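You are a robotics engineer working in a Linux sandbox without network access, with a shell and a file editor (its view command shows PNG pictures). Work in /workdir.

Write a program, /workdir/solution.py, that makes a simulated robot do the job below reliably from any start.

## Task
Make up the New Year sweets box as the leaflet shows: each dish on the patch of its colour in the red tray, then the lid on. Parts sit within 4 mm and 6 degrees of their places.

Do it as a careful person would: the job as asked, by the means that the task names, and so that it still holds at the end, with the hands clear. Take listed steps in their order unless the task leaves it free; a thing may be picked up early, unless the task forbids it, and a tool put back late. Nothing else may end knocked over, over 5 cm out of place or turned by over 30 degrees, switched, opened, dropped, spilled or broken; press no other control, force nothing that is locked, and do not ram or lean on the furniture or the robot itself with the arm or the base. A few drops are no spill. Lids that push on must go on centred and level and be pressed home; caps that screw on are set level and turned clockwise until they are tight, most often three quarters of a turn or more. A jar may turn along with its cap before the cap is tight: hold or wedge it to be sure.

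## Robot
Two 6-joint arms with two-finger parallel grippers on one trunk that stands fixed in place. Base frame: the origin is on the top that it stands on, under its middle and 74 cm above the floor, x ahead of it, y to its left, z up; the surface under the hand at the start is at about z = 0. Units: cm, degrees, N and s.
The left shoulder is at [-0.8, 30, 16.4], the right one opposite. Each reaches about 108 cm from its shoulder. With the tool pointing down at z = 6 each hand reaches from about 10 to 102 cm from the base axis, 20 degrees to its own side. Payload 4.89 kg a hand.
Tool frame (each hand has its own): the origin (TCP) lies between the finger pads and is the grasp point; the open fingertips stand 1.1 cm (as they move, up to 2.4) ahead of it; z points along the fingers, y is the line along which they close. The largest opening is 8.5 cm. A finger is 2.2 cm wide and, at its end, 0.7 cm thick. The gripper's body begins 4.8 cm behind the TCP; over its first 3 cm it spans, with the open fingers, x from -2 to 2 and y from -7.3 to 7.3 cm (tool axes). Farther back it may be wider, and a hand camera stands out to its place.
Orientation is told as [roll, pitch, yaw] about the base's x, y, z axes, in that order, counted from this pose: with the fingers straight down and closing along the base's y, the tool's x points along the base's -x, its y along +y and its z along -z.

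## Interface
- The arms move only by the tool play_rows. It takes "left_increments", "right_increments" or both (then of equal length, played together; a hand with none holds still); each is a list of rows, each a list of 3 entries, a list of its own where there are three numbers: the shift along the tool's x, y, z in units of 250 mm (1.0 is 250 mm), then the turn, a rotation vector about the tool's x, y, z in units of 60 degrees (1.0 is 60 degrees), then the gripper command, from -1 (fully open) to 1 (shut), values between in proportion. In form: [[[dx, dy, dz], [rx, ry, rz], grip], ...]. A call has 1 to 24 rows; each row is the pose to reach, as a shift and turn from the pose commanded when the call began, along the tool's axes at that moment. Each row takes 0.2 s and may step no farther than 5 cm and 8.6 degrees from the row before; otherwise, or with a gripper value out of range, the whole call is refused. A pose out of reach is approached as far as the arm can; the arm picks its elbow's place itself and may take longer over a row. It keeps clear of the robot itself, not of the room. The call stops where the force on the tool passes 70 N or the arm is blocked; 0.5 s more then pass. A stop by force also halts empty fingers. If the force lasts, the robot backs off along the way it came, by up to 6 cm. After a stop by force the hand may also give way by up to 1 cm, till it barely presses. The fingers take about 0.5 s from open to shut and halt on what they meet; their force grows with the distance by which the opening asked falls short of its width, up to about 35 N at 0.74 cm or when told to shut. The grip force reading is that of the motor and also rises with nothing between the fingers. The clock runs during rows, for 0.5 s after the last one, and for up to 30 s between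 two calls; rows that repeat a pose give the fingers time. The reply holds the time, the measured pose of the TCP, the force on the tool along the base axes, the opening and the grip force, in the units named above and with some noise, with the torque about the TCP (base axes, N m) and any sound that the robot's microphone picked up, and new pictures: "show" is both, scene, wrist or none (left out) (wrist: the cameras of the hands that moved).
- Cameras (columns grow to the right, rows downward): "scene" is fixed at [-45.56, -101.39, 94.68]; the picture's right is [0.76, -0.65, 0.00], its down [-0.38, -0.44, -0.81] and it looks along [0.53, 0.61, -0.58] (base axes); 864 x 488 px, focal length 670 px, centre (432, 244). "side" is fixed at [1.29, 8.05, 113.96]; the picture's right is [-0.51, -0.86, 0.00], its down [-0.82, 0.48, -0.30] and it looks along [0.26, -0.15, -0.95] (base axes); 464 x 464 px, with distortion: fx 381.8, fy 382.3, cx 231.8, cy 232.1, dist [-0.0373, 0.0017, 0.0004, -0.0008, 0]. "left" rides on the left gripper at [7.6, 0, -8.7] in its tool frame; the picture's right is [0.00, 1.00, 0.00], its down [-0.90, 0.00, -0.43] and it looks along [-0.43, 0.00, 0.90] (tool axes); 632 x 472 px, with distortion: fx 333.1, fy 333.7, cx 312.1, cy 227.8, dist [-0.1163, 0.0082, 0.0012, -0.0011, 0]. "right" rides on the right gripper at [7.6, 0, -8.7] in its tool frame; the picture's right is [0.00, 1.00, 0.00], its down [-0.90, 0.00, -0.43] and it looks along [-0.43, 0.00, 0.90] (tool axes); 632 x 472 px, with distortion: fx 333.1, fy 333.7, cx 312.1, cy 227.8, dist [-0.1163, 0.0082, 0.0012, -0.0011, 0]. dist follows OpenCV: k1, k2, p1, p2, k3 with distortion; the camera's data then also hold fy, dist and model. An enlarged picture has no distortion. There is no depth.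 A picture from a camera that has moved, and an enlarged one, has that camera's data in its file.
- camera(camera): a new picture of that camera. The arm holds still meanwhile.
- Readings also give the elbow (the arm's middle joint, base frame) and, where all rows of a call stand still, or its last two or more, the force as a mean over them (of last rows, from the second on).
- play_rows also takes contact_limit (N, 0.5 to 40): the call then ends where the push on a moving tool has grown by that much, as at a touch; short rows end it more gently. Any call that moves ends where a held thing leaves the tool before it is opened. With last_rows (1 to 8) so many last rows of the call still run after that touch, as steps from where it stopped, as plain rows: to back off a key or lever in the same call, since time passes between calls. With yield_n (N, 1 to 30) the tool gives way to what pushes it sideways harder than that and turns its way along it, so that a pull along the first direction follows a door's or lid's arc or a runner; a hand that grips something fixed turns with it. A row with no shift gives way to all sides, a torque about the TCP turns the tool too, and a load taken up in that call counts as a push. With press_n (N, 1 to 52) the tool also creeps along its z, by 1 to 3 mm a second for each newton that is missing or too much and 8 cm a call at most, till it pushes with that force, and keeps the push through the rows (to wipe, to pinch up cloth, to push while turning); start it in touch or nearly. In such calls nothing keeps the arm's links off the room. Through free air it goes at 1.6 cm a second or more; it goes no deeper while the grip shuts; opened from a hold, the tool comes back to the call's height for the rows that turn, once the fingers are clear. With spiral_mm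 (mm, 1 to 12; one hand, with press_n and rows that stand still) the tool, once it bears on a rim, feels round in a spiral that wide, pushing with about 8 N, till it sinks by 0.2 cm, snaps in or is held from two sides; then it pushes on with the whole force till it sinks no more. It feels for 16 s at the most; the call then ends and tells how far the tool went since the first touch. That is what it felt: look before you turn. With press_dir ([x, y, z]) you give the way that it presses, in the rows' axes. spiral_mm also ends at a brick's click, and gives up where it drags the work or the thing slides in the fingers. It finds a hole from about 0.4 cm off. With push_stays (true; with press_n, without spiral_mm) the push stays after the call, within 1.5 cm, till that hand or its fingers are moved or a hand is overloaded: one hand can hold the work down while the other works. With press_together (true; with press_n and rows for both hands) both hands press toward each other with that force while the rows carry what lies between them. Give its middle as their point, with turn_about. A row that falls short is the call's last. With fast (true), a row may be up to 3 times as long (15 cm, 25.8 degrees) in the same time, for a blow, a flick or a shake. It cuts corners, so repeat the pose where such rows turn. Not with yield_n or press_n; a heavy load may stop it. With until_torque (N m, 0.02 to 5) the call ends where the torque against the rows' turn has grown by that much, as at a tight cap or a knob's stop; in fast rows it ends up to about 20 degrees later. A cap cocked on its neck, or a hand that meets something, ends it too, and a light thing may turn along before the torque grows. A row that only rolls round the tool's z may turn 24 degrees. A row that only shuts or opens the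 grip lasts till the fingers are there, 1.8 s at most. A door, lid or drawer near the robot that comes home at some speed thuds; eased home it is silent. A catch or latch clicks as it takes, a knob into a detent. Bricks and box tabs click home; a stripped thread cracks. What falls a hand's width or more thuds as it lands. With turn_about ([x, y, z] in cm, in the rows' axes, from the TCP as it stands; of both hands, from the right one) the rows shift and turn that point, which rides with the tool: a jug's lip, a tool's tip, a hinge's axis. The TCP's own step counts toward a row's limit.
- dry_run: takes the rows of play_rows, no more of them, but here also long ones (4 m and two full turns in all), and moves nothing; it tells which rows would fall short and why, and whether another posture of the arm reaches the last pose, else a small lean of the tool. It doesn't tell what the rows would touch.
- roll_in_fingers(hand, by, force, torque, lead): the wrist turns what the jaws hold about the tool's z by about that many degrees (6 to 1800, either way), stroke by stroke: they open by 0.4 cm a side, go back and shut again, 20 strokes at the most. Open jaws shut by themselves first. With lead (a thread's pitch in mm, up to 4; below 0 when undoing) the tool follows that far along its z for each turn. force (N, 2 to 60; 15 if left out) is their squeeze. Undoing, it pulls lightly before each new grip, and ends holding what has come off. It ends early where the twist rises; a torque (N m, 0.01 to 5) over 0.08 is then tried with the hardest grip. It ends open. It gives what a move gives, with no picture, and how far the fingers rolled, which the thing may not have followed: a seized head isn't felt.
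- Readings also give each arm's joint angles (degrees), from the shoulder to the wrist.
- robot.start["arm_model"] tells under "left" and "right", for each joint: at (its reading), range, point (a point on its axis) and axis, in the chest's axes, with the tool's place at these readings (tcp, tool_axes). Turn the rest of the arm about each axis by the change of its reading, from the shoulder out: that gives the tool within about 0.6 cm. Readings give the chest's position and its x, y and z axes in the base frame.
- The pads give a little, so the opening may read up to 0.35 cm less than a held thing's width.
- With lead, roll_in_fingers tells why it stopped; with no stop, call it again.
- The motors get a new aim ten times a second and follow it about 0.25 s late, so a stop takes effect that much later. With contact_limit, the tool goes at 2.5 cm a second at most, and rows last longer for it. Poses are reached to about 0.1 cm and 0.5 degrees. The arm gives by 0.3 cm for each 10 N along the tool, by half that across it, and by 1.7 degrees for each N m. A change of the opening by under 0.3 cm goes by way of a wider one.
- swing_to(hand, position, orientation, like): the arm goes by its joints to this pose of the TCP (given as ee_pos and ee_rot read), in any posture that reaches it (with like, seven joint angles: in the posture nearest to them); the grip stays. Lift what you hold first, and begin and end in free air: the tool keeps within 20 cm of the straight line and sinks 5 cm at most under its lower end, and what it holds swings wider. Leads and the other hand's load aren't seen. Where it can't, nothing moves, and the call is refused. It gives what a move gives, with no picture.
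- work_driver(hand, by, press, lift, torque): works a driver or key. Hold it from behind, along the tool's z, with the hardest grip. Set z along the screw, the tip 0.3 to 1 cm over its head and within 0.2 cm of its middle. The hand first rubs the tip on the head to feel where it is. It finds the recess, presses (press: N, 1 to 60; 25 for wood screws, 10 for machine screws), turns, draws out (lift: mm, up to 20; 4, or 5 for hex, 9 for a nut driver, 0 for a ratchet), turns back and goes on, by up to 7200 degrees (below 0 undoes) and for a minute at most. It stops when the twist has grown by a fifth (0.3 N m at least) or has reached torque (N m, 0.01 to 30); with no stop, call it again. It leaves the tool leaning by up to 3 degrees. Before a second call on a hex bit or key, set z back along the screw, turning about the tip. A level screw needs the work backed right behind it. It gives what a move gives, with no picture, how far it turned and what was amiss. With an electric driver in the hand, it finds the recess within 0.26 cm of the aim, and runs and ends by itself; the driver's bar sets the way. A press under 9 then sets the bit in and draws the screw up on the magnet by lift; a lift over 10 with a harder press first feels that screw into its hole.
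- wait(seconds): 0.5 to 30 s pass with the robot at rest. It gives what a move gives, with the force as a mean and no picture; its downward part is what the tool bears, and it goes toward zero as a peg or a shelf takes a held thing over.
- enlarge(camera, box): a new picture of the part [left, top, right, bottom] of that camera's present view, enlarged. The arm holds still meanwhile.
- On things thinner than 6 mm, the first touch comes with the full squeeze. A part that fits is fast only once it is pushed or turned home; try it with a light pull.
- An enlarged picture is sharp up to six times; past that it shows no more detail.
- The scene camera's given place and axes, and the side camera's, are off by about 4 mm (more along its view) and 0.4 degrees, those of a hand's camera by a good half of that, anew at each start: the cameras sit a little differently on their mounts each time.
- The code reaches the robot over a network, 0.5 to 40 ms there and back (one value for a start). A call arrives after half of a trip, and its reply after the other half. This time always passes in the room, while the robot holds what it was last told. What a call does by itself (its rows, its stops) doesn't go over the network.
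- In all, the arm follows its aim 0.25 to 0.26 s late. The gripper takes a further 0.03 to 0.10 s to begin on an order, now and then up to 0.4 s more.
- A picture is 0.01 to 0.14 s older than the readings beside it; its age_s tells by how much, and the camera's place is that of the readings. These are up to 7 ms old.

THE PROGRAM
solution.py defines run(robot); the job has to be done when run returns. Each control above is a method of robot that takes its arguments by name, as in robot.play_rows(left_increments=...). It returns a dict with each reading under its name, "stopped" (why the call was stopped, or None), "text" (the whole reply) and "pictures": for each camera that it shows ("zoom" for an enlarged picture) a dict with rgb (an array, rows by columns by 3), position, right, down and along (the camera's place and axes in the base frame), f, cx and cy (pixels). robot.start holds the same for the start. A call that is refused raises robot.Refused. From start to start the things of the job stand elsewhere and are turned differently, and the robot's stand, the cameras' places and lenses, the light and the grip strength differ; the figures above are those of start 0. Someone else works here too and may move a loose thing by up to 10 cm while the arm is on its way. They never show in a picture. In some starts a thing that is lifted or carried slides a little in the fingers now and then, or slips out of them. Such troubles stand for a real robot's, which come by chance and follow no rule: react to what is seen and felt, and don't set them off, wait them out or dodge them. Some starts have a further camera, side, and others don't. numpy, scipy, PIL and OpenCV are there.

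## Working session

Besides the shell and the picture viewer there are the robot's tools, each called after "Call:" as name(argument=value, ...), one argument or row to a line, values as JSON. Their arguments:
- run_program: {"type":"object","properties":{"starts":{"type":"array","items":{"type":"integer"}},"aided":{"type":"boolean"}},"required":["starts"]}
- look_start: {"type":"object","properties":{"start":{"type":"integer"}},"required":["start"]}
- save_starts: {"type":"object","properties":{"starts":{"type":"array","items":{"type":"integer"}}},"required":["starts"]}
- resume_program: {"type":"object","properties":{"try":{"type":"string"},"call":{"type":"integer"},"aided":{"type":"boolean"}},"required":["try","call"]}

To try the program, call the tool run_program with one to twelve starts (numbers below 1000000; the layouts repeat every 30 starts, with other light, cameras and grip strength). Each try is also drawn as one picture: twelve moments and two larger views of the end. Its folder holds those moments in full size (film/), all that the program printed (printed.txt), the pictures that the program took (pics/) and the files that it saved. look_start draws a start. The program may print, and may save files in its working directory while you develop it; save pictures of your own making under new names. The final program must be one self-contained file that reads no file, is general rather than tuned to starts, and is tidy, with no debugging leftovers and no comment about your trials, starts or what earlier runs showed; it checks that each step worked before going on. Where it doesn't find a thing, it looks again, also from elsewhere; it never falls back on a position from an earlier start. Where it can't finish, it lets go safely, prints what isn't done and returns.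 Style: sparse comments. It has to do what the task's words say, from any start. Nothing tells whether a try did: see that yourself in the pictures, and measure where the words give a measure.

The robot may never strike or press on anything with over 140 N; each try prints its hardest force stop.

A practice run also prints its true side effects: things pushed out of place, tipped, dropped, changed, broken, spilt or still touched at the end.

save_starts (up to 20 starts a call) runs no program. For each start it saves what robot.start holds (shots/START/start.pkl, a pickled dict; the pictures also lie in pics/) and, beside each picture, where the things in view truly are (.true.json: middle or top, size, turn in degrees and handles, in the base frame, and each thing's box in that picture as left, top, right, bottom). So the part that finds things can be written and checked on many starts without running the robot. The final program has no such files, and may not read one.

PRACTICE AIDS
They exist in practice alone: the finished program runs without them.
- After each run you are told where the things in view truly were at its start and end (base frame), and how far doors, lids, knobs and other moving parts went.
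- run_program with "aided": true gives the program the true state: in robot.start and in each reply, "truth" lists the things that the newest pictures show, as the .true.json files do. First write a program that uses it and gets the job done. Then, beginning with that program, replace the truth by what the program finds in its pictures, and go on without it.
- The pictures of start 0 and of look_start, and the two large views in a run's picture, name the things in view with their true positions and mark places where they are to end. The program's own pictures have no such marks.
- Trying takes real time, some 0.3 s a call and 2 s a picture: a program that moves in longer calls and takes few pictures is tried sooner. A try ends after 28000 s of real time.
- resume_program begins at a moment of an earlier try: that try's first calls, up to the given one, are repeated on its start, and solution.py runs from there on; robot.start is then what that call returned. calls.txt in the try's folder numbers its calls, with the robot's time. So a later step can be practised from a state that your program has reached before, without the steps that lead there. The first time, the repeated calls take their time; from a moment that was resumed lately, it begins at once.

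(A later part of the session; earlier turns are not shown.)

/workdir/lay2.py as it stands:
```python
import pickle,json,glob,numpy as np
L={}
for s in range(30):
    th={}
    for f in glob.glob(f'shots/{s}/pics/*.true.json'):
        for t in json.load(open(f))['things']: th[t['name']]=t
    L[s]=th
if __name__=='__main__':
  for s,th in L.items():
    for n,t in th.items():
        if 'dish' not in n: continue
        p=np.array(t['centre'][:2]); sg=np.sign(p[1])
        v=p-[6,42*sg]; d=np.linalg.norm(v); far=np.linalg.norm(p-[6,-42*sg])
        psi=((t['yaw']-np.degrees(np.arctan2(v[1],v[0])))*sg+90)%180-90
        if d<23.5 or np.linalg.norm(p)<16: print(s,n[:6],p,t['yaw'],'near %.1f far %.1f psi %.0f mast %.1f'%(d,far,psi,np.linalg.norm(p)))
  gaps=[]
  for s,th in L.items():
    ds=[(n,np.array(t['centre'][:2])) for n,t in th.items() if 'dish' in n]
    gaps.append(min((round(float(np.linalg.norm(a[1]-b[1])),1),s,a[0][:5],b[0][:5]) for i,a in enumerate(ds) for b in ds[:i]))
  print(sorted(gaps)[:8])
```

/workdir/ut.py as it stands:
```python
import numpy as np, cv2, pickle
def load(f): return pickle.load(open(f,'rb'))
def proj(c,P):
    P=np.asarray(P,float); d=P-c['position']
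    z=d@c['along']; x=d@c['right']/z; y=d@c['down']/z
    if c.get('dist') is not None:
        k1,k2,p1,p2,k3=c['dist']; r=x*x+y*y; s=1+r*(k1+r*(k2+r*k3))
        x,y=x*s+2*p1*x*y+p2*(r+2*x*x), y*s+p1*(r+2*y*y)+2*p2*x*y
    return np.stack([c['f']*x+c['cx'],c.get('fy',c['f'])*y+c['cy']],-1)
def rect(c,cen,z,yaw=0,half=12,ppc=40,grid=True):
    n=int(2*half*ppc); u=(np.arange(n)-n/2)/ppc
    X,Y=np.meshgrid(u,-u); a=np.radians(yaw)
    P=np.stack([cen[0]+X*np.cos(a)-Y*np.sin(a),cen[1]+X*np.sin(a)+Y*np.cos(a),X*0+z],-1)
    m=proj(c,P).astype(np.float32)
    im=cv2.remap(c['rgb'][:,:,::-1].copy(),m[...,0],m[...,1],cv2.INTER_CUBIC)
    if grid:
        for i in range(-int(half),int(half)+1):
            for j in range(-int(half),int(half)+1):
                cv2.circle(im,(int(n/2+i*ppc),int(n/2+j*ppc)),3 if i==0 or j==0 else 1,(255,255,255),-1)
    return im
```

View /workdir/start0/pics/000_scene.png

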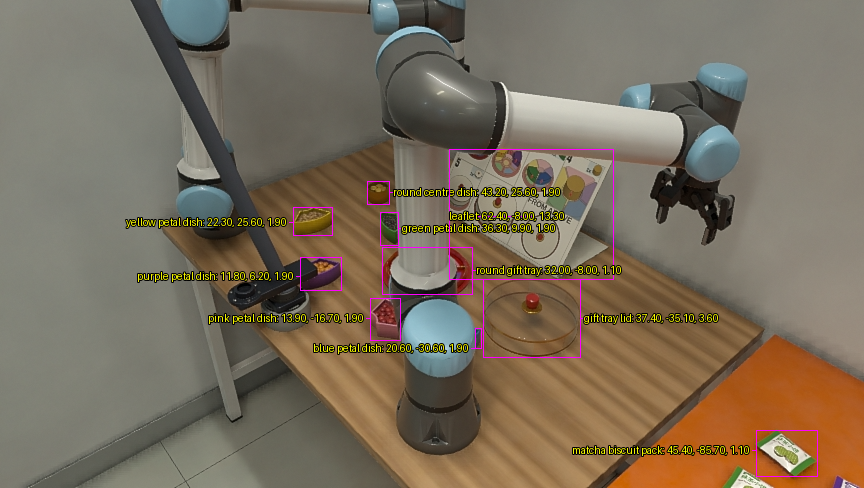

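View /workdir/start0/pics/000_left.png

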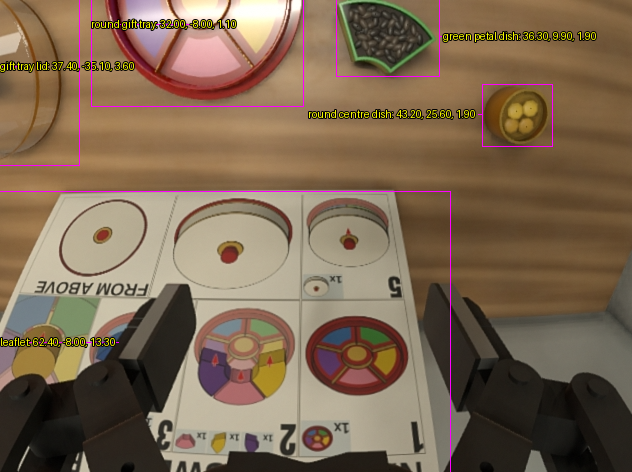

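```bash
cd /workdir && cat mont.py; ls runs/010_start8 runs/007_start3 runs/006_start3; python3 -c "
import cv2,numpy as np
d='runs/010_start8/'
n=['s0','d0','p0','p2','k0','k2','k4','m0','m1']
im=[cv2.putText(cv2.imread(d+k+'.png'),k,(5,25),0,0.9,(255,255,255),2) for k in n]
im=[cv2.resize(i,(632,472)) for i in im]
cv2.imwrite('/tmp/m.png',np.vstack([np.hstack(im[i:i+3]) for i in (0,3,6)]))
d='runs/007_start3/'
n=['t0','t2','g0','g2','g4','c0','c1','l0','l2']
im=[cv2.putText(cv2.imread(d+k+'.png'),k,(5,25),0,0.9,(255,255,255),2) for k in n]
im=[cv2.resize(i,(632,472)) for i in im]
cv2.imwrite('/tmp/m2.png',np.vstack([np.hstack(im[i:i+3]) for i in (0,3,6)]))
"; python3 -c "
import pickle
s=pickle.load(open('/workdir/shots/0/start.pkl','rb'))
for k,v in s.items():
    if k not in ('pictures','text'): print(k,v)
print(s['pictures']['left'].keys())
"
```

```text
import pickle,cv2,numpy as np
for cam,nc,sc in (('side',5,0.8),('scene',3,0.7)):
  for part in range(2):
    ims=[]
    for s in range(15*part,15*part+15):
        d=pickle.load(open(f'shots/{s}/start.pkl','rb'))
        im=d['pictures'][cam]['rgb'][:,:,::-1].copy()
        im=cv2.resize(im,None,fx=sc,fy=sc,interpolation=cv2.INTER_AREA)
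        cv2.putText(im,str(s),(5,20),0,0.7,(0,255,255),2)
        ims.append(im)
    cv2.imwrite(f'pics/m_{cam}{part}.png',np.vstack([np.hstack(ims[i:i+nc]) for i in range(0,15,nc)]))
runs/006_start3:
a0.pkl
a0.png
a1.pkl
a1.png
a2.pkl
a2.png
a3.pkl
a3.png
a4.pkl
a4.png
a5.pkl
a5.png
a6.pkl
a6.png
a7.pkl
a7.png
a8.pkl
a8.png
calls.txt
film
film.png
pics
printed.txt
solution.py

runs/007_start3:
c0.pkl
c0.png
c1.pkl
c1.png
calls.txt
film
film.png
g0.pkl
g0.png
g1.pkl
g1.png
g2.pkl
g2.png
g3.pkl
g3.png
g4.pkl
g4.png
g5.pkl
g5.png
l0.pkl
l0.png
l1.pkl
l1.png
l2.pkl
l2.png
pics
printed.txt
solution.py
t0.pkl
t0.png
t1.pkl
t1.png
t2.pkl
t2.png
t3.pkl
t3.png
t4.pkl
t4.png

runs/010_start8:
calls.txt
d0.pkl
d0.png
d1.pkl
d1.png
d2.pkl
d2.png
film
film.png
k0.pkl
k0.png
k1.pkl
k1.png
k2.pkl
k2.png
k3.pkl
k3.png
k4.pkl
k4.png
k5.pkl
k5.png
m0.pkl
m0.png
m1.pkl
m1.png
p0.pkl
p0.png
p1.pkl
p1.png
p2.pkl
p2.png
pics
printed.txt
s0.pkl
s0.png
solution.py
stopped None
time_s 0.0
left_ee_pos [47.36, 3.07, 29.73]
left_ee_rot [0.0, 0.0, 0.1]
left_contact_force [0.6, 0.6, -0.5]
left_moment [-0.04, -0.01, 0.01]
left_finger_gap 8.51
left_grip_force 0.0
left_joint angles [29.6, 8.5, 0.0, 88.2, 96.6, 90.0, 29.6]
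left_elbow [10.86, 38.23, 58.2]
right_ee_pos [54.3, -54.46, 26.73]
right_ee_rot [0.0, -0.1, 0.0]
right_contact_force [0.0, -0.7, 0.5]
right_moment [0.03, -0.01, 0.01]
right_finger_gap 8.51
right_grip_force 0.0
right_joint angles [-30.1, -0.5, 0.0, 102.3, 101.8, 90.0, -30.1]
right_elbow [6.1, -41.13, 59.21]
chest position [0.01, -0.0, 16.39]
chest axes [[1.0, 0.0004, 0.0], [-0.0004, 1.0, 0.0], [0.0, 0.0, 1.0]]
arm_model {'left': {'at': [29.6, 8.46, 0.0, 88.15, 96.64, 89.99, 29.63], 'range': [[-170.0, 170.0], [-95.0, 112.0], [0.0, 0.0], [2.0, 164.0], [-66.0, 273.0], [-170.0, 170.0], [-175.0, 175.0]], 'point': [[6.0, 42.0, 0.0], [-0.82, 30.0, 0.0], [-0.82, 30.0, 0.0], [11.09, 38.3, 42.04], [44.94, 19.07, 37.53], [38.67, 8.03, 37.53], [47.37, 3.08, 27.54]], 'axis': [[0.0, 0.0, -1.0], [0.494, 0.8695, 0.0], [0.0, 0.0, 0.0], [0.494, 0.8695, 0.0], [-0.494, -0.8695, 0.0], [0.8695, -0.494, 0.0005], [-0.0004, 0.0004, 1.0]], 'slides': [False, False, False, False, False, False, False], 'tcp': [47.38, 3.08, 13.33], 'tool_axes': [[-1.0, -0.0005, -0.0004], [-0.0005, 1.0, -0.0004], [0.0004, -0.0004, -1.0]]}, 'right': {'at': [-30.1, -0.49, 0.0, 102.26, 101.83, 89.98, -30.11], 'range': [[-170.0, 170.0], [-95.0, 112.0], [0.0, 0.0], [2.0, 164.0], [-66.0, 273.0], [-170.0, 170.0], [-175.0, 175.0]], 'point': [[6.0, -42.0, 0.0], [12.92, -30.06, 0.0], [12.92, -30.06, 0.0], [6.04, -41.21, 42.5], [39.23, -60.46, 34.5], [45.6, -49.47, 34.5], [54.27, -54.49, 24.51]], 'axis': [[0.0, 0.0, 1.0], [0.5016, 0.8651, 0.0], [0.0, 0.0, 0.0], [0.5016, 0.8651, 0.0], [-0.5016, -0.8651, 0.0], [-0.8651, 0.5016, -0.001], [0.0011, -0.0001, -1.0]], 'slides': [False, False, False, False, False, False, False], 'tcp': [54.28, -54.49, 10.31], 'tool_axes': [[-1.0, -0.0001, -0.0011], [-0.0001, 1.0, -0.0001], [0.0011, -0.0001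, -1.0]]}}
dict_keys(['position', 'right', 'down', 'along', 'f', 'cx', 'cy', 'fy', 'dist', 'model', 'age_s', 'rgb'])
```

View /tmp/m.png

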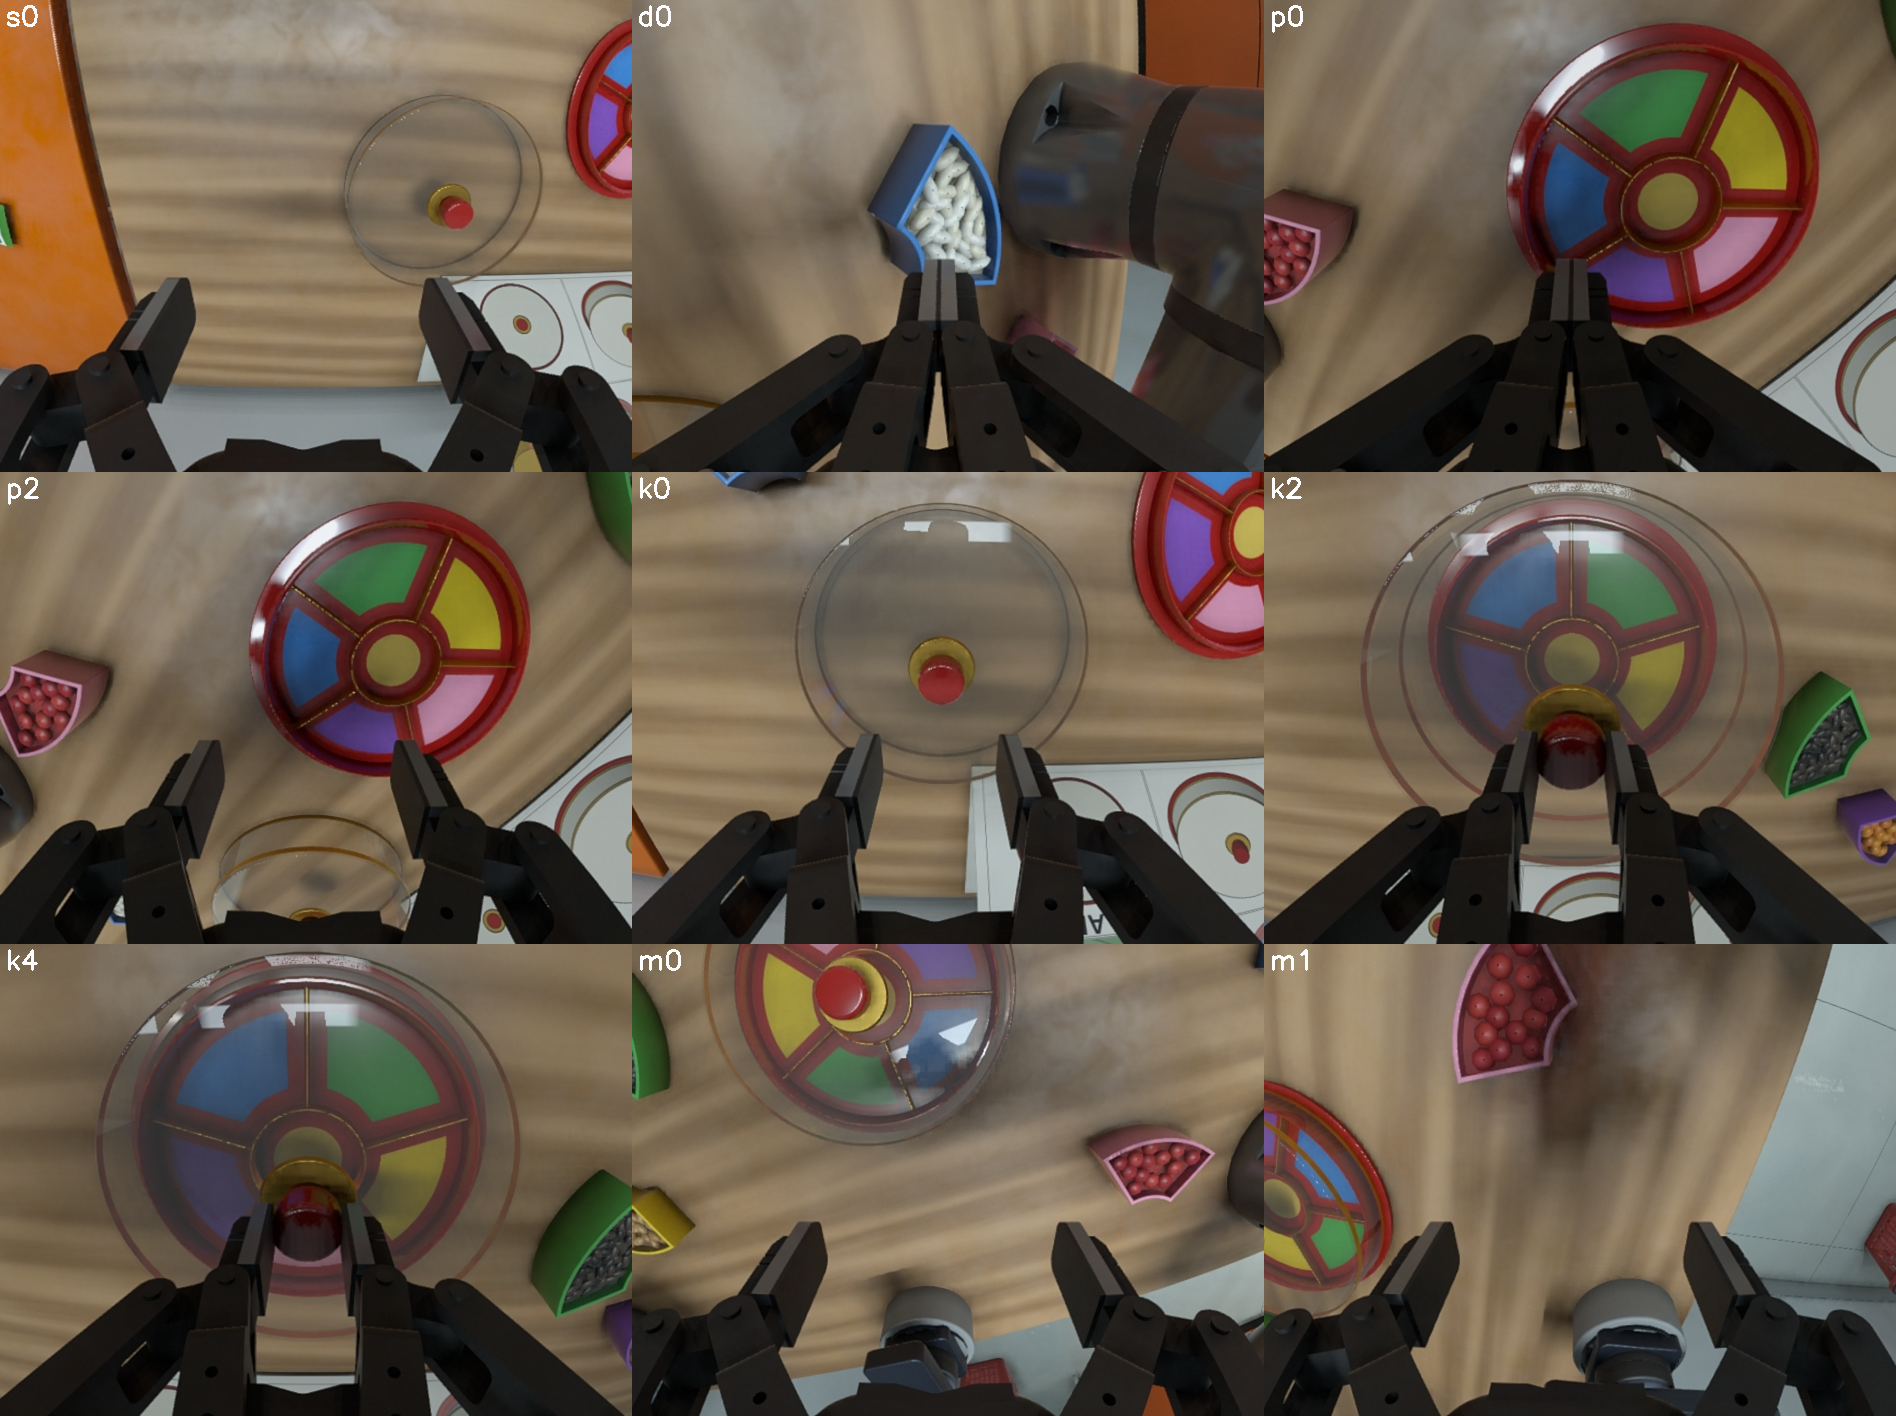

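View /tmp/m2.png

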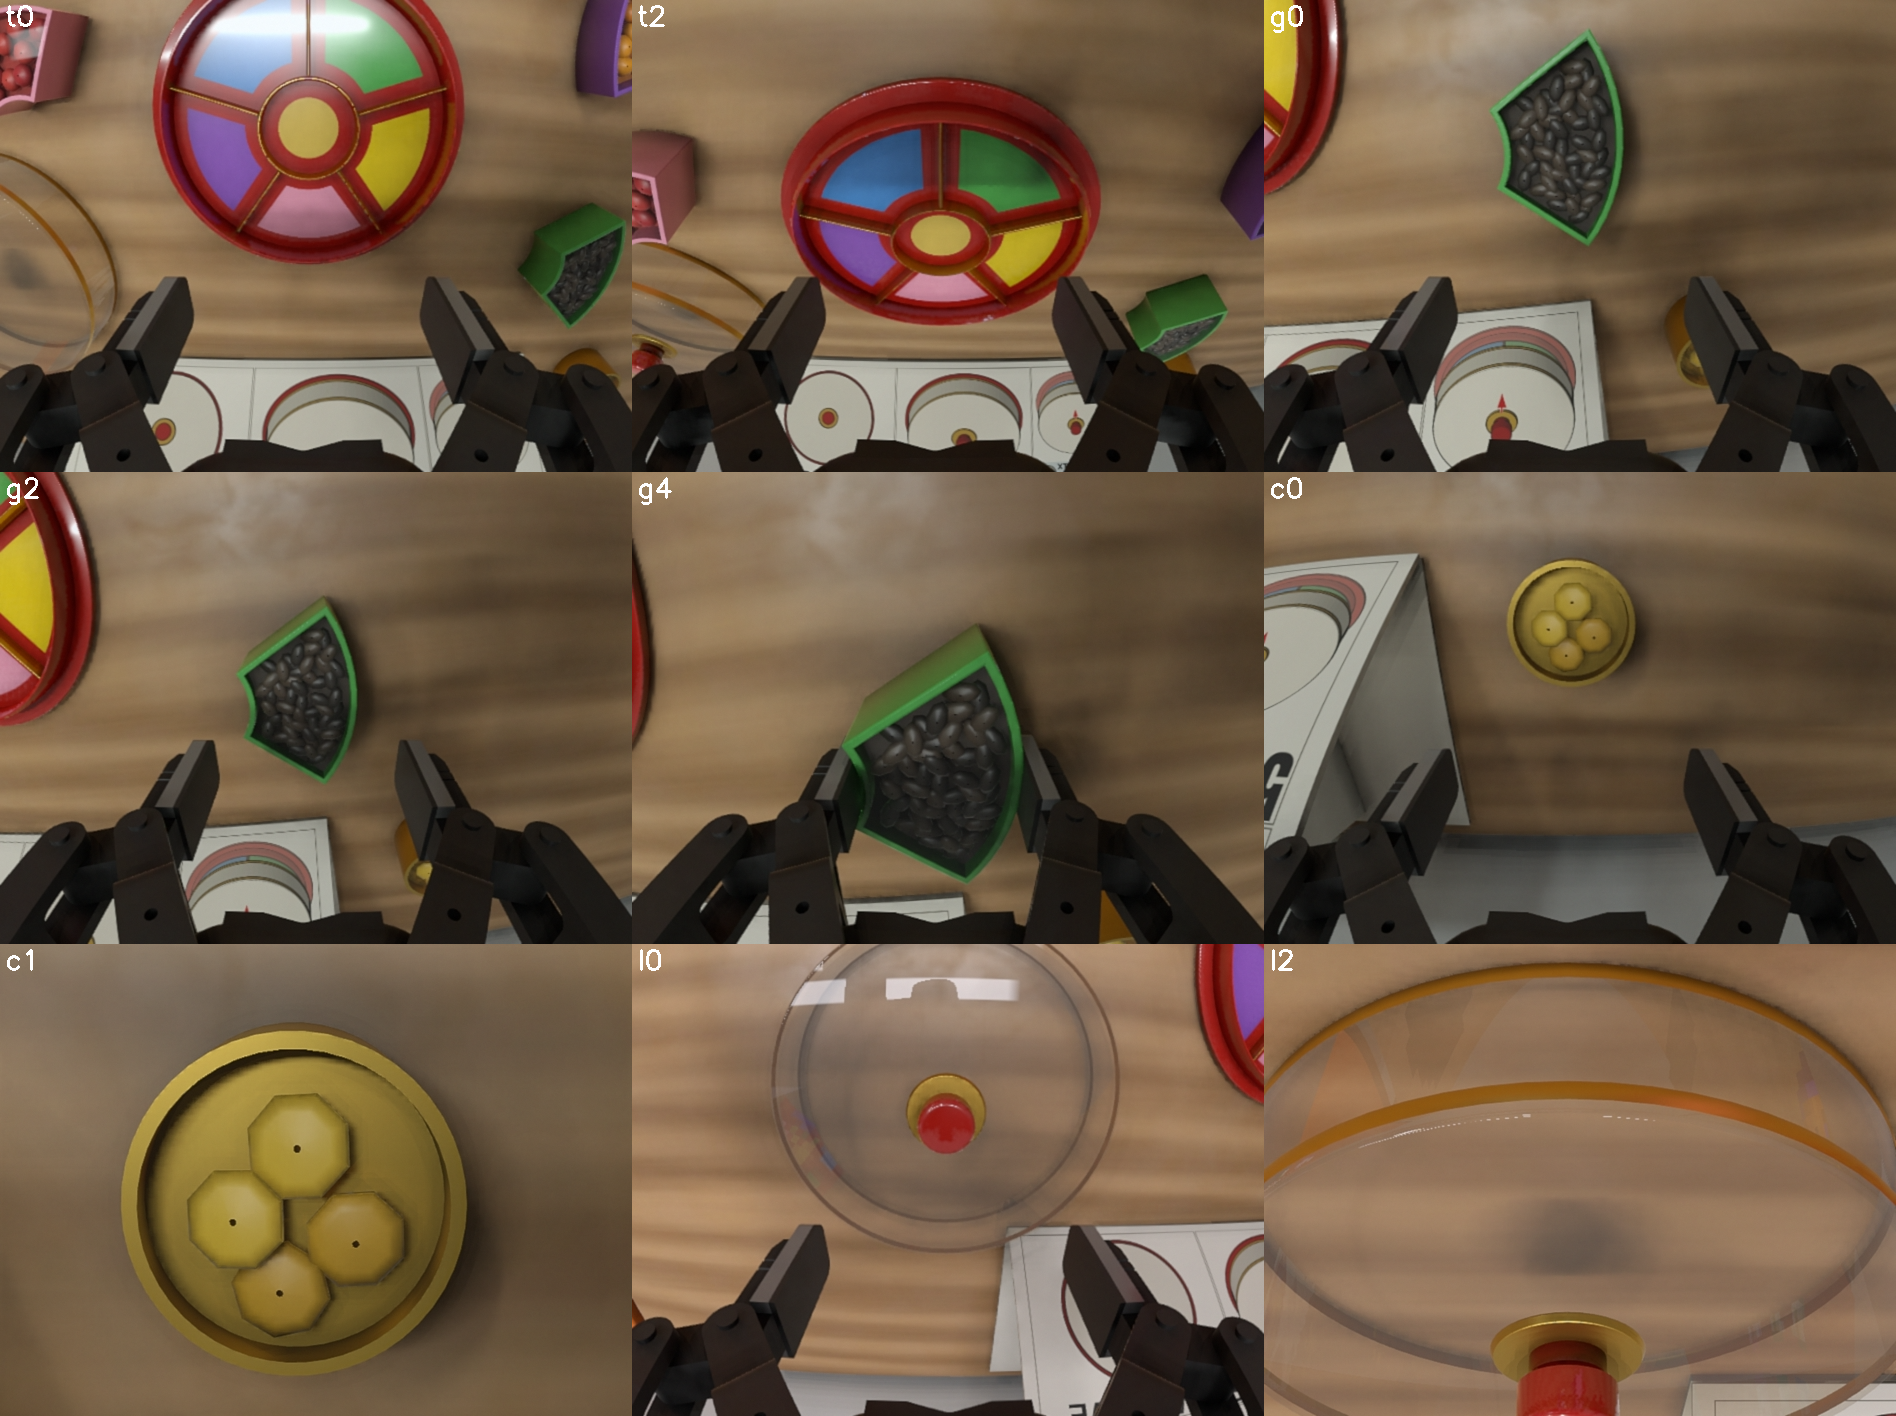

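```bash
cd /workdir && cat e5.py | head -60; cat runs/010_start8/printed.txt | head -40; python3 -c "
from lay2 import L
import numpy as np,pickle
for s in range(30):
    d=pickle.load(open(f'shots/{s}/start.pkl','rb'))
    t=L[s]
    print(s,d['left_ee_pos'],d['right_ee_pos'],d['left_ee_rot'][2],d['right_ee_rot'][2],'tray',t['round gift tray']['centre'][:2],t['round gift tray']['yaw'],'leaf',t['leaflet']['centre'][:2],t['leaflet']['yaw'],'lid',t.get('gift tray lid',{}).get('centre'),len([n for n in t if 'dish' in n]))
"; python3 -c "
from ut import *
p,r,t=load('runs/007_start3/g4.pkl'); print(t)"
```

```text
def run(robot):
    L=A(robot,'left'); a=A(robot,'right')
    L.go([54,13,36]); L.go([40,38,34])
    a.go([38,-45,25]); a.pic('s0'); a.grip(0)
    a.go([32,-43,14],rot(0,30,-0))
    a.go([32,-43,14],rot(0,35,0)@Rot.from_euler('z',-80,degrees=True).as_matrix())
    tip=np.array([20.,-42.9,3.8])
    p=tip-2.37*a.R[:,2]
    a.go(p+[3,0,3]); a.pic('d0'); a.go(p+[0,0,1.2]); a.go(p+[0,0,-1.5],n=12,ease=False,contact_limit=2.5); a.true('blue')
    for k in range(2):
        a.go(a.p+[5,0,0],n=14,press_n=3); a.true('blue')
    a.pic('d1')
    a.go(a.p+[0,0,8]); a.go([34,-40,18],rot(0,0,0)); a.grip(6.8); a.pic('d2')
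    t=a.true('blue'); y=np.radians(t['yaw']); c=np.array(t['centre'][:2])+0.12*np.array([np.cos(y),np.sin(y)])
    yaw=(t['yaw']+90+90)%180-90; flip=(yaw-t['yaw'])
    a.go([*c,11],rot(0,0,yaw)); a.go([*c,4.1]); a.grip(0); a.go([*c,12.5]); a.true('blue')
    yy=(-144+flip+180)%360-180; d=np.array([32,-8])+6*np.array([np.cos(np.radians(-144)),np.sin(np.radians(-144))])
    a.go([*d,9.3],rot(0,0,yy)); a.pic('p0'); a.true('blue'); a.go([*d,6.8]); a.pic('p1')
    a.go([*d,4.0],n=14,ease=False,contact_limit=4); a.true('blue'); a.grip(6.5); a.go([*d,12]); a.pic('p2'); a.true('blue')
    a.grip(4.5); a.go([41.9,-31.7,14],rot(0,0,0)); a.pic('k0'); a.go([41.9,-31.7,6],n=20,ease=False,contact_limit=3); a.go(a.p+[0,0,0.5]); a.grip(0); a.pic('k1')
    z=a.p[2]
    a.go(a.p+[0,0,5.5]); a.go([32,-8,z+5.5]); a.pic('k2'); a.true('lid'); a.go([32,-8,z+2.6]); a.pic('k3')
    a.go([32,-8,z-0.3],n=14,ease=False,contact_limit=4); a.true('lid'); a.go(a.p,n=6,press_n=12); a.true('lid'); a.pic('k4')
    a.go(a.p+[1.2,0,0],n=12,ease=False,contact_limit=15); a.true('round gift'); a.true('lid'); a.go([32,-8,a.p[2]])
    a.grip(8.5); a.go(a.p+[0,0,8]); a.pic('k5')
    a.go([22,-10,20],rot(0,0,60)); a.go([22,-10,18],rot(0,0,160)); a.pic('m0')
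    a.go([8,-18,14],rot(0,0,100)); a.pic('m1')
l [54. 13. 36.] err [-0.01  0.08 -0.04] [-0.7, -0.2, 0.1] 8.53  []
l [40. 38. 34.] err [-0.02 -0.02 -0.02] [0.0, 0.5, -0.9] 8.53  []
r [ 38. -45.  25.] err [-0.07 -0.02  0.03] [0.1, 0.0, 0.0] 8.53  []
gap 0.0
r [ 32. -43.  14.] err [-0.02 -0.08  0.05] [-0.1, 0.0, 0.6] 0.0  []
r [ 32. -43.  14.] err [0.04 0.04 0.05] [0.4, -0.3, -0.8] 0.0  []
r [ 24.36 -42.9    8.74] err [-0.02  0.   -0.01] [-1.0, -1.3, -0.6] 0.0  []
r [ 21.36 -42.9    6.94] err [ 0.03 -0.02  0.03] [-0.5, -0.5, 0.0] 0.0  []
r [ 21.36 -42.9    4.24] err [ 0.07 -0.03  1.86] [0.0, 0.6, -0.1] 0.0 stopped in row 5 (right hand): the force on the tool changed by as muc []
    blue petal dish [19.9, -42.9, 1.9] -172.0 0
r [ 26.43 -42.93   6.1 ] err [-0.04  0.04 -0.01] [0.7, -0.2, 0.8] 0.0  []
    blue petal dish [24.1, -42.9, 1.9] -173.0 0
r [ 31.39 -42.89   6.09] err [ 0.   -0.03 -0.16] [-0.4, -0.2, -0.6] 0.0  []
    blue petal dish [27.4, -42.9, 1.9] -173.0 0
r [ 31.39 -42.92  13.93] err [-0.08  0.01 -0.03] [0.6, 0.6, 0.2] 0.0  []
r [ 34. -40.  18.] err [-0.01 -0.01 -0.06] [0.0, -0.3, -0.4] 0.0  []
gap 6.82
    blue petal dish [27.4, -42.9, 1.9] -173.0 0
r [ 27.28 -42.91  11.  ] err [-0.04  0.05  0.02] [-0.3, -0.2, 0.6] 6.82  []
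r [ 27.28 -42.91   4.1 ] err [ 0.02 -0.03  2.26] [0.7, 0.2, -0.3] 6.82  []
gap 0.0
r [ 27.28 -42.91  12.5 ] err [-0.02  0.01  2.25] [1.0, -0.9, 0.8] 0.0  []
    blue petal dish [27.4, -42.9, 1.9] -173.0 0
r [ 27.15 -11.53   9.3 ] err [-0.14 -0.    2.26] [0.4, -0.3, 0.4] 0.0  []
    blue petal dish [27.4, -42.9, 1.9] -173.0 0
r [ 27.15 -11.53   6.8 ] err [-0.05 -0.    2.17] [0.3, 0.5, -0.5] 0.0  []
r [ 27.15 -11.53   4.  ] err [-0.09 -0.    2.22] [-0.1, -0.4, 0.4] 0.0  []
    blue petal dish [27.4, -42.9, 1.9] -173.0 0
gap 6.56
r [ 27.15 -11.53  12.  ] err [-0.14  0.05  2.27] [0.1, -0.2, 0.0] 6.56  []
    blue petal dish [27.4, -42.9, 1.9] -173.0 0
gap 4.57
r [ 41.9 -31.7  14. ] err [0.04 0.02 2.19] [-0.4, -0.2, -1.1] 4.57  []
r [ 41.9 -31.7   6. ] err [-0.01  0.04  2.19] [0.1, 0.4, 0.5] 4.57  []
r [ 41.9 -31.7   6.5] err [-0.01  0.04  2.18] [-1.0, 0.4, 0.2] 4.57  []
gap 2.7
r [ 41.9 -31.7  12. ] err [-0.04  0.1   2.18] [0.5, -0.6, -2.7] 2.7  []
r [32. -8. 12.] err [-0.08  0.12  2.11] [0.2, 0.3, -1.2] 2.7  []
    gift tray lid [32.0, -7.9, 9.0] -88.0 0
r [32.  -8.   9.1] err [-0.06  0.13  2.26] [-0.5, -1.0, -2.5] 2.7  []
0 [47.36, 3.07, 29.73] [54.3, -54.46, 26.73] 0.1 0.0 tray [32.0, -8.0] -90.0 leaf [62.4, -8.0] -90.0 lid [37.4, -35.1, 3.6] 6
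[{'name': 'pink petal dish', 'centre': [26.8, -16.4, 1.9], 'size': [5.9, 9.9, 3.8], 'yaw': -170.0, 'tilt': 0, 'foot_top_z': [0.0, 3.8]}, {'name': 'yellow petal dish', 'centre': [22.7, 32.5, 1.9], 'size': [5.9, 9.9, 3.8], 'yaw': -99.0, 'tilt': 0, 'foot_top_z': [0.0, 3.8]}, {'name': 'green petal dish', 'centre': [41.8, 22.9, 1.9], 'size': [5.9, 9.9, 3.8], 'yaw': 81.0, 'tilt': 0, 'foot_top_z': [0.0, 3.8]}, {'name': 'blue petal dish', 'centre': [19.4, -27.6, 1.9], 'size': [5.9, 9.9, 3.8], 'yaw': -101.0, 'tilt': 0, 'foot_top_z': [0.0, 3.8]}, {'name': 'purple petal dish', 'centre': [24.3, 22.8, 1.9], 'size': [5.9, 9.9, 3.8], 'yaw': -101.0, 'tilt': 0, 'foot_top_z': [0.0, 3.8]}, {'name': 'round centre dish', 'centre': [56.1, 30.9, 1.9], 'size': [5.8, 5.8, 3.8], 'yaw': -161.0, 'tilt': 0, 'foot_top_z': [0.0, 3.8]}, {'name': 'gift tray lid', 'centre': [42.5, -24.0, 3.6], 'size': [19.6, 19.6, 7.2], 'yaw': -90.0, 'tilt': 0, 'foot_top_z': [0.0, 7.2]}, {'name': 'round gift tray', 'centre': [32.0, 2.0, 1.1], 'size': [20.6, 20.6, 2.2], 'yaw': -90.0, 'tilt': 0, 'foot_top_z': [0.0, 2.2]}, {'name': 'leaflet', 'centre': [62.4, 2.0, 13.3], 'size': [42.0, 19.3, 26.5], 'yaw': -90.0, 'tilt': 0, 'foot_top_z': [0.0, 26.5]}]Traceback (most recent call last):
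  File "<string>", line 7, in <module>
    print(s,d['left_ee_pos'],d['right_ee_pos'],d['left_ee_rot'][2],d['right_ee_rot'][2],'tray',t['round gift tray']['centre'][:2],t['round gift tray']['yaw'],'leaf',t['leaflet']['centre'][:2],t['leaflet']['yaw'],'lid',t.get('gift tray lid',{}).get('centre'),len([n for n in t if 'dish' in n]))
                                                                                               ~^^^^^^^^^^^^^^^^^^^
KeyError: 'round gift tray'
```

```bash
cd /workdir && python3 -c "
from lay2 import L
import numpy as np,pickle
P=[]
for s in range(30):
    d=pickle.load(open(f'shots/{s}/start.pkl','rb'))
    t=L[s]; g=lambda n:(t[n]['centre'][:2],t[n]['yaw']) if n in t else None
    print(s,d['left_ee_pos'],d['right_ee_pos'],'tray',g('round gift tray'),'leaf',g('leaflet'),'lid',g('gift tray lid'),len([n for n in t if 'dish' in n]))
    P+=[x['centre'][:2] for n,x in t.items() if 'dish' in n]
P=np.array(P);print(P.min(0),P.max(0))
"
```

```text
0 [47.36, 3.07, 29.73] [54.3, -54.46, 26.73] tray ([32.0, -8.0], -90.0) leaf ([62.4, -8.0], -90.0) lid ([37.4, -35.1], 0.0) 6
1 [60.57, 24.5, 33.32] [61.53, -28.38, 33.38] tray None leaf ([61.2, 3.2], -88.0) lid ([51.6, -31.8], 92.0) 6
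2 [55.46, 29.92, 27.75] [51.74, -21.76, 34.4] tray ([32.0, -3.0], -90.0) leaf ([62.4, -3.0], -90.0) lid ([40.9, -30.7], -90.0) 6
3 [58.44, 26.2, 24.47] [51.96, -21.18, 26.6] tray ([32.0, 2.0], -90.0) leaf ([62.4, 2.0], -90.0) lid ([42.5, -24.0], -90.0) 6
4 [50.74, 23.94, 32.2] [63.28, -25.45, 24.31] tray ([32.0, 7.0], -90.0) leaf ([59.6, 8.6], -85.0) lid ([49.8, -26.1], 5.0) 6
5 [53.94, 15.5, 27.72] [59.54, -34.3, 30.25] tray ([32.0, 2.0], -90.0) leaf ([62.4, 2.0], -90.0) lid ([40.7, -25.2], -98.0) 6
6 [19.5, 65.9, 25.44] [55.76, -5.96, 30.12] tray ([32.0, 12.0], -90.0) leaf ([57.2, 18.1], -87.0) lid ([44.4, -18.5], -86.0) 6
7 [56.58, 40.67, 33.47] [55.09, -10.69, 24.77] tray ([32.0, 2.0], -90.0) leaf ([60.1, 6.2], -91.0) lid ([50.5, -33.6], -61.0) 6
8 [54.55, 13.16, 25.33] [37.96, -67.38, 35.68] tray ([32.0, -8.0], -90.0) leaf ([62.4, -8.0], -90.0) lid ([41.9, -31.7], -88.0) 6
9 [65.02, 24.22, 28.73] [51.35, -22.55, 33.94] tray None leaf ([60.7, 2.4], -89.0) lid ([51.9, -32.3], -90.0) 6
10 [64.44, 14.8, 24.6] [51.32, -28.21, 24.58] tray ([32.0, -8.0], -90.0) leaf ([57.6, -5.4], -85.0) lid ([56.2, -40.3], 12.0) 6
11 [20.11, 63.47, 32.94] [47.36, -3.52, 29.16] tray ([32.0, 12.0], -90.0) leaf ([60.4, 14.8], -93.0) lid ([46.2, -19.6], 1.0) 6
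12 [63.61, 43.07, 33.33] [55.06, -10.86, 30.47] tray ([32.0, 12.0], -90.0) leaf ([62.4, 12.0], -90.0) lid ([41.8, -16.5], -91.0) 6
13 [62.61, 38.93, 30.75] [52.72, -19.15, 30.82] tray ([32.0, 2.0], -90.0) leaf ([62.4, 2.0], -90.0) lid ([40.8, -22.8], -84.0) 6
14 [52.67, 33.24, 33.2] [53.86, -15.69, 27.83] tray ([32.0, 7.0], -90.0) leaf ([62.4, 7.0], -90.0) lid ([42.5, -19.0], -90.0) 6
15 [50.37, 35.89, 30.9] [47.49, -0.64, 34.02] tray ([32.0, 12.0], -90.0) leaf ([62.4, 12.0], -90.0) lid ([39.8, -17.7], -78.0) 6
16 [52.18, 20.63, 24.69] [53.76, -16.04, 33.2] tray ([27.0, 2.0], -90.0) leaf ([57.4, 2.0], -90.0) lid ([37.5, -24.0], -90.0) 6
17 [62.05, 42.22, 31.63] [56.76, -21.36, 27.27] tray None leaf ([58.5, 22.7], -84.0) lid ([47.3, -23.3], 15.0) 6
18 [65.28, 38.82, 27.65] [53.03, -18.32, 23.62] tray ([32.0, 2.0], -90.0) leaf ([62.4, 2.0], -90.0) lid ([40.6, -29.3], -84.0) 6
19 [48.63, 36.19, 33.68] [55.32, -9.2, 29.3] tray ([27.0, 7.0], -90.0) leaf ([57.4, 7.0], -90.0) lid ([35.3, -23.6], -88.0) 6
20 [68.81, 38.84, 27.26] [60.85, -28.56, 33.98] tray None leaf ([62.4, -3.0], -90.0) lid ([40.4, -29.0], -89.0) 6
21 [68.32, 35.83, 27.88] [58.15, -23.23, 24.34] tray ([32.0, 2.0], -90.0) leaf ([62.4, 2.0], -90.0) lid ([40.7, -22.7], -100.0) 6
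22 [60.22, 26.94, 27.61] [49.92, -25.6, 27.02] tray ([32.0, 2.0], -90.0) leaf ([58.7, 9.3], -89.0) lid ([49.5, -36.1], 101.0) 6
23 [51.38, 22.56, 33.27] [52.74, -19.11, 25.83] tray ([32.0, 2.0], -90.0) leaf ([62.4, 2.0], -90.0) lid ([41.8, -24.9], -91.0) 6
24 [54.19, 27.37, 29.45] [56.34, -22.28, 23.88] tray ([32.0, 2.0], -90.0) leaf ([62.4, 2.0], -90.0) lid ([38.5, -26.8], -93.0) 6
25 [32.92, 56.5, 41.47] [54.98, -11.14, 26.8] tray ([32.0, 2.0], -90.0) leaf ([62.4, 2.0], -90.0) lid ([40.1, -25.8], -90.0) 6
26 [54.66, 12.7, 27.42] [45.8, -32.41, 27.84] tray ([27.0, -3.0], -90.0) leaf ([56.6, -4.3], -88.0) lid ([40.7, -43.0], 167.0) 6
27 [30.76, 54.55, 31.08] [54.69, -12.49, 33.74] tray ([32.0, 2.0], -90.0) leaf ([62.4, 2.0], -90.0) lid ([38.9, -31.6], -72.0) 6
28 [53.05, 30.41, 25.6] [54.16, -14.66, 29.65] tray ([32.0, 2.0], -90.0) leaf ([56.8, 7.4], -86.0) lid ([40.5, -36.8], 94.0) 6
29 [52.83, 18.93, 24.16] [53.16, -17.91, 33.12] tray ([32.0, 2.0], -90.0) leaf ([54.6, 8.0], -93.0) lid ([49.5, -27.9], 173.0) 6
[ -0.4 -49.3] [60.4 54.6]
```

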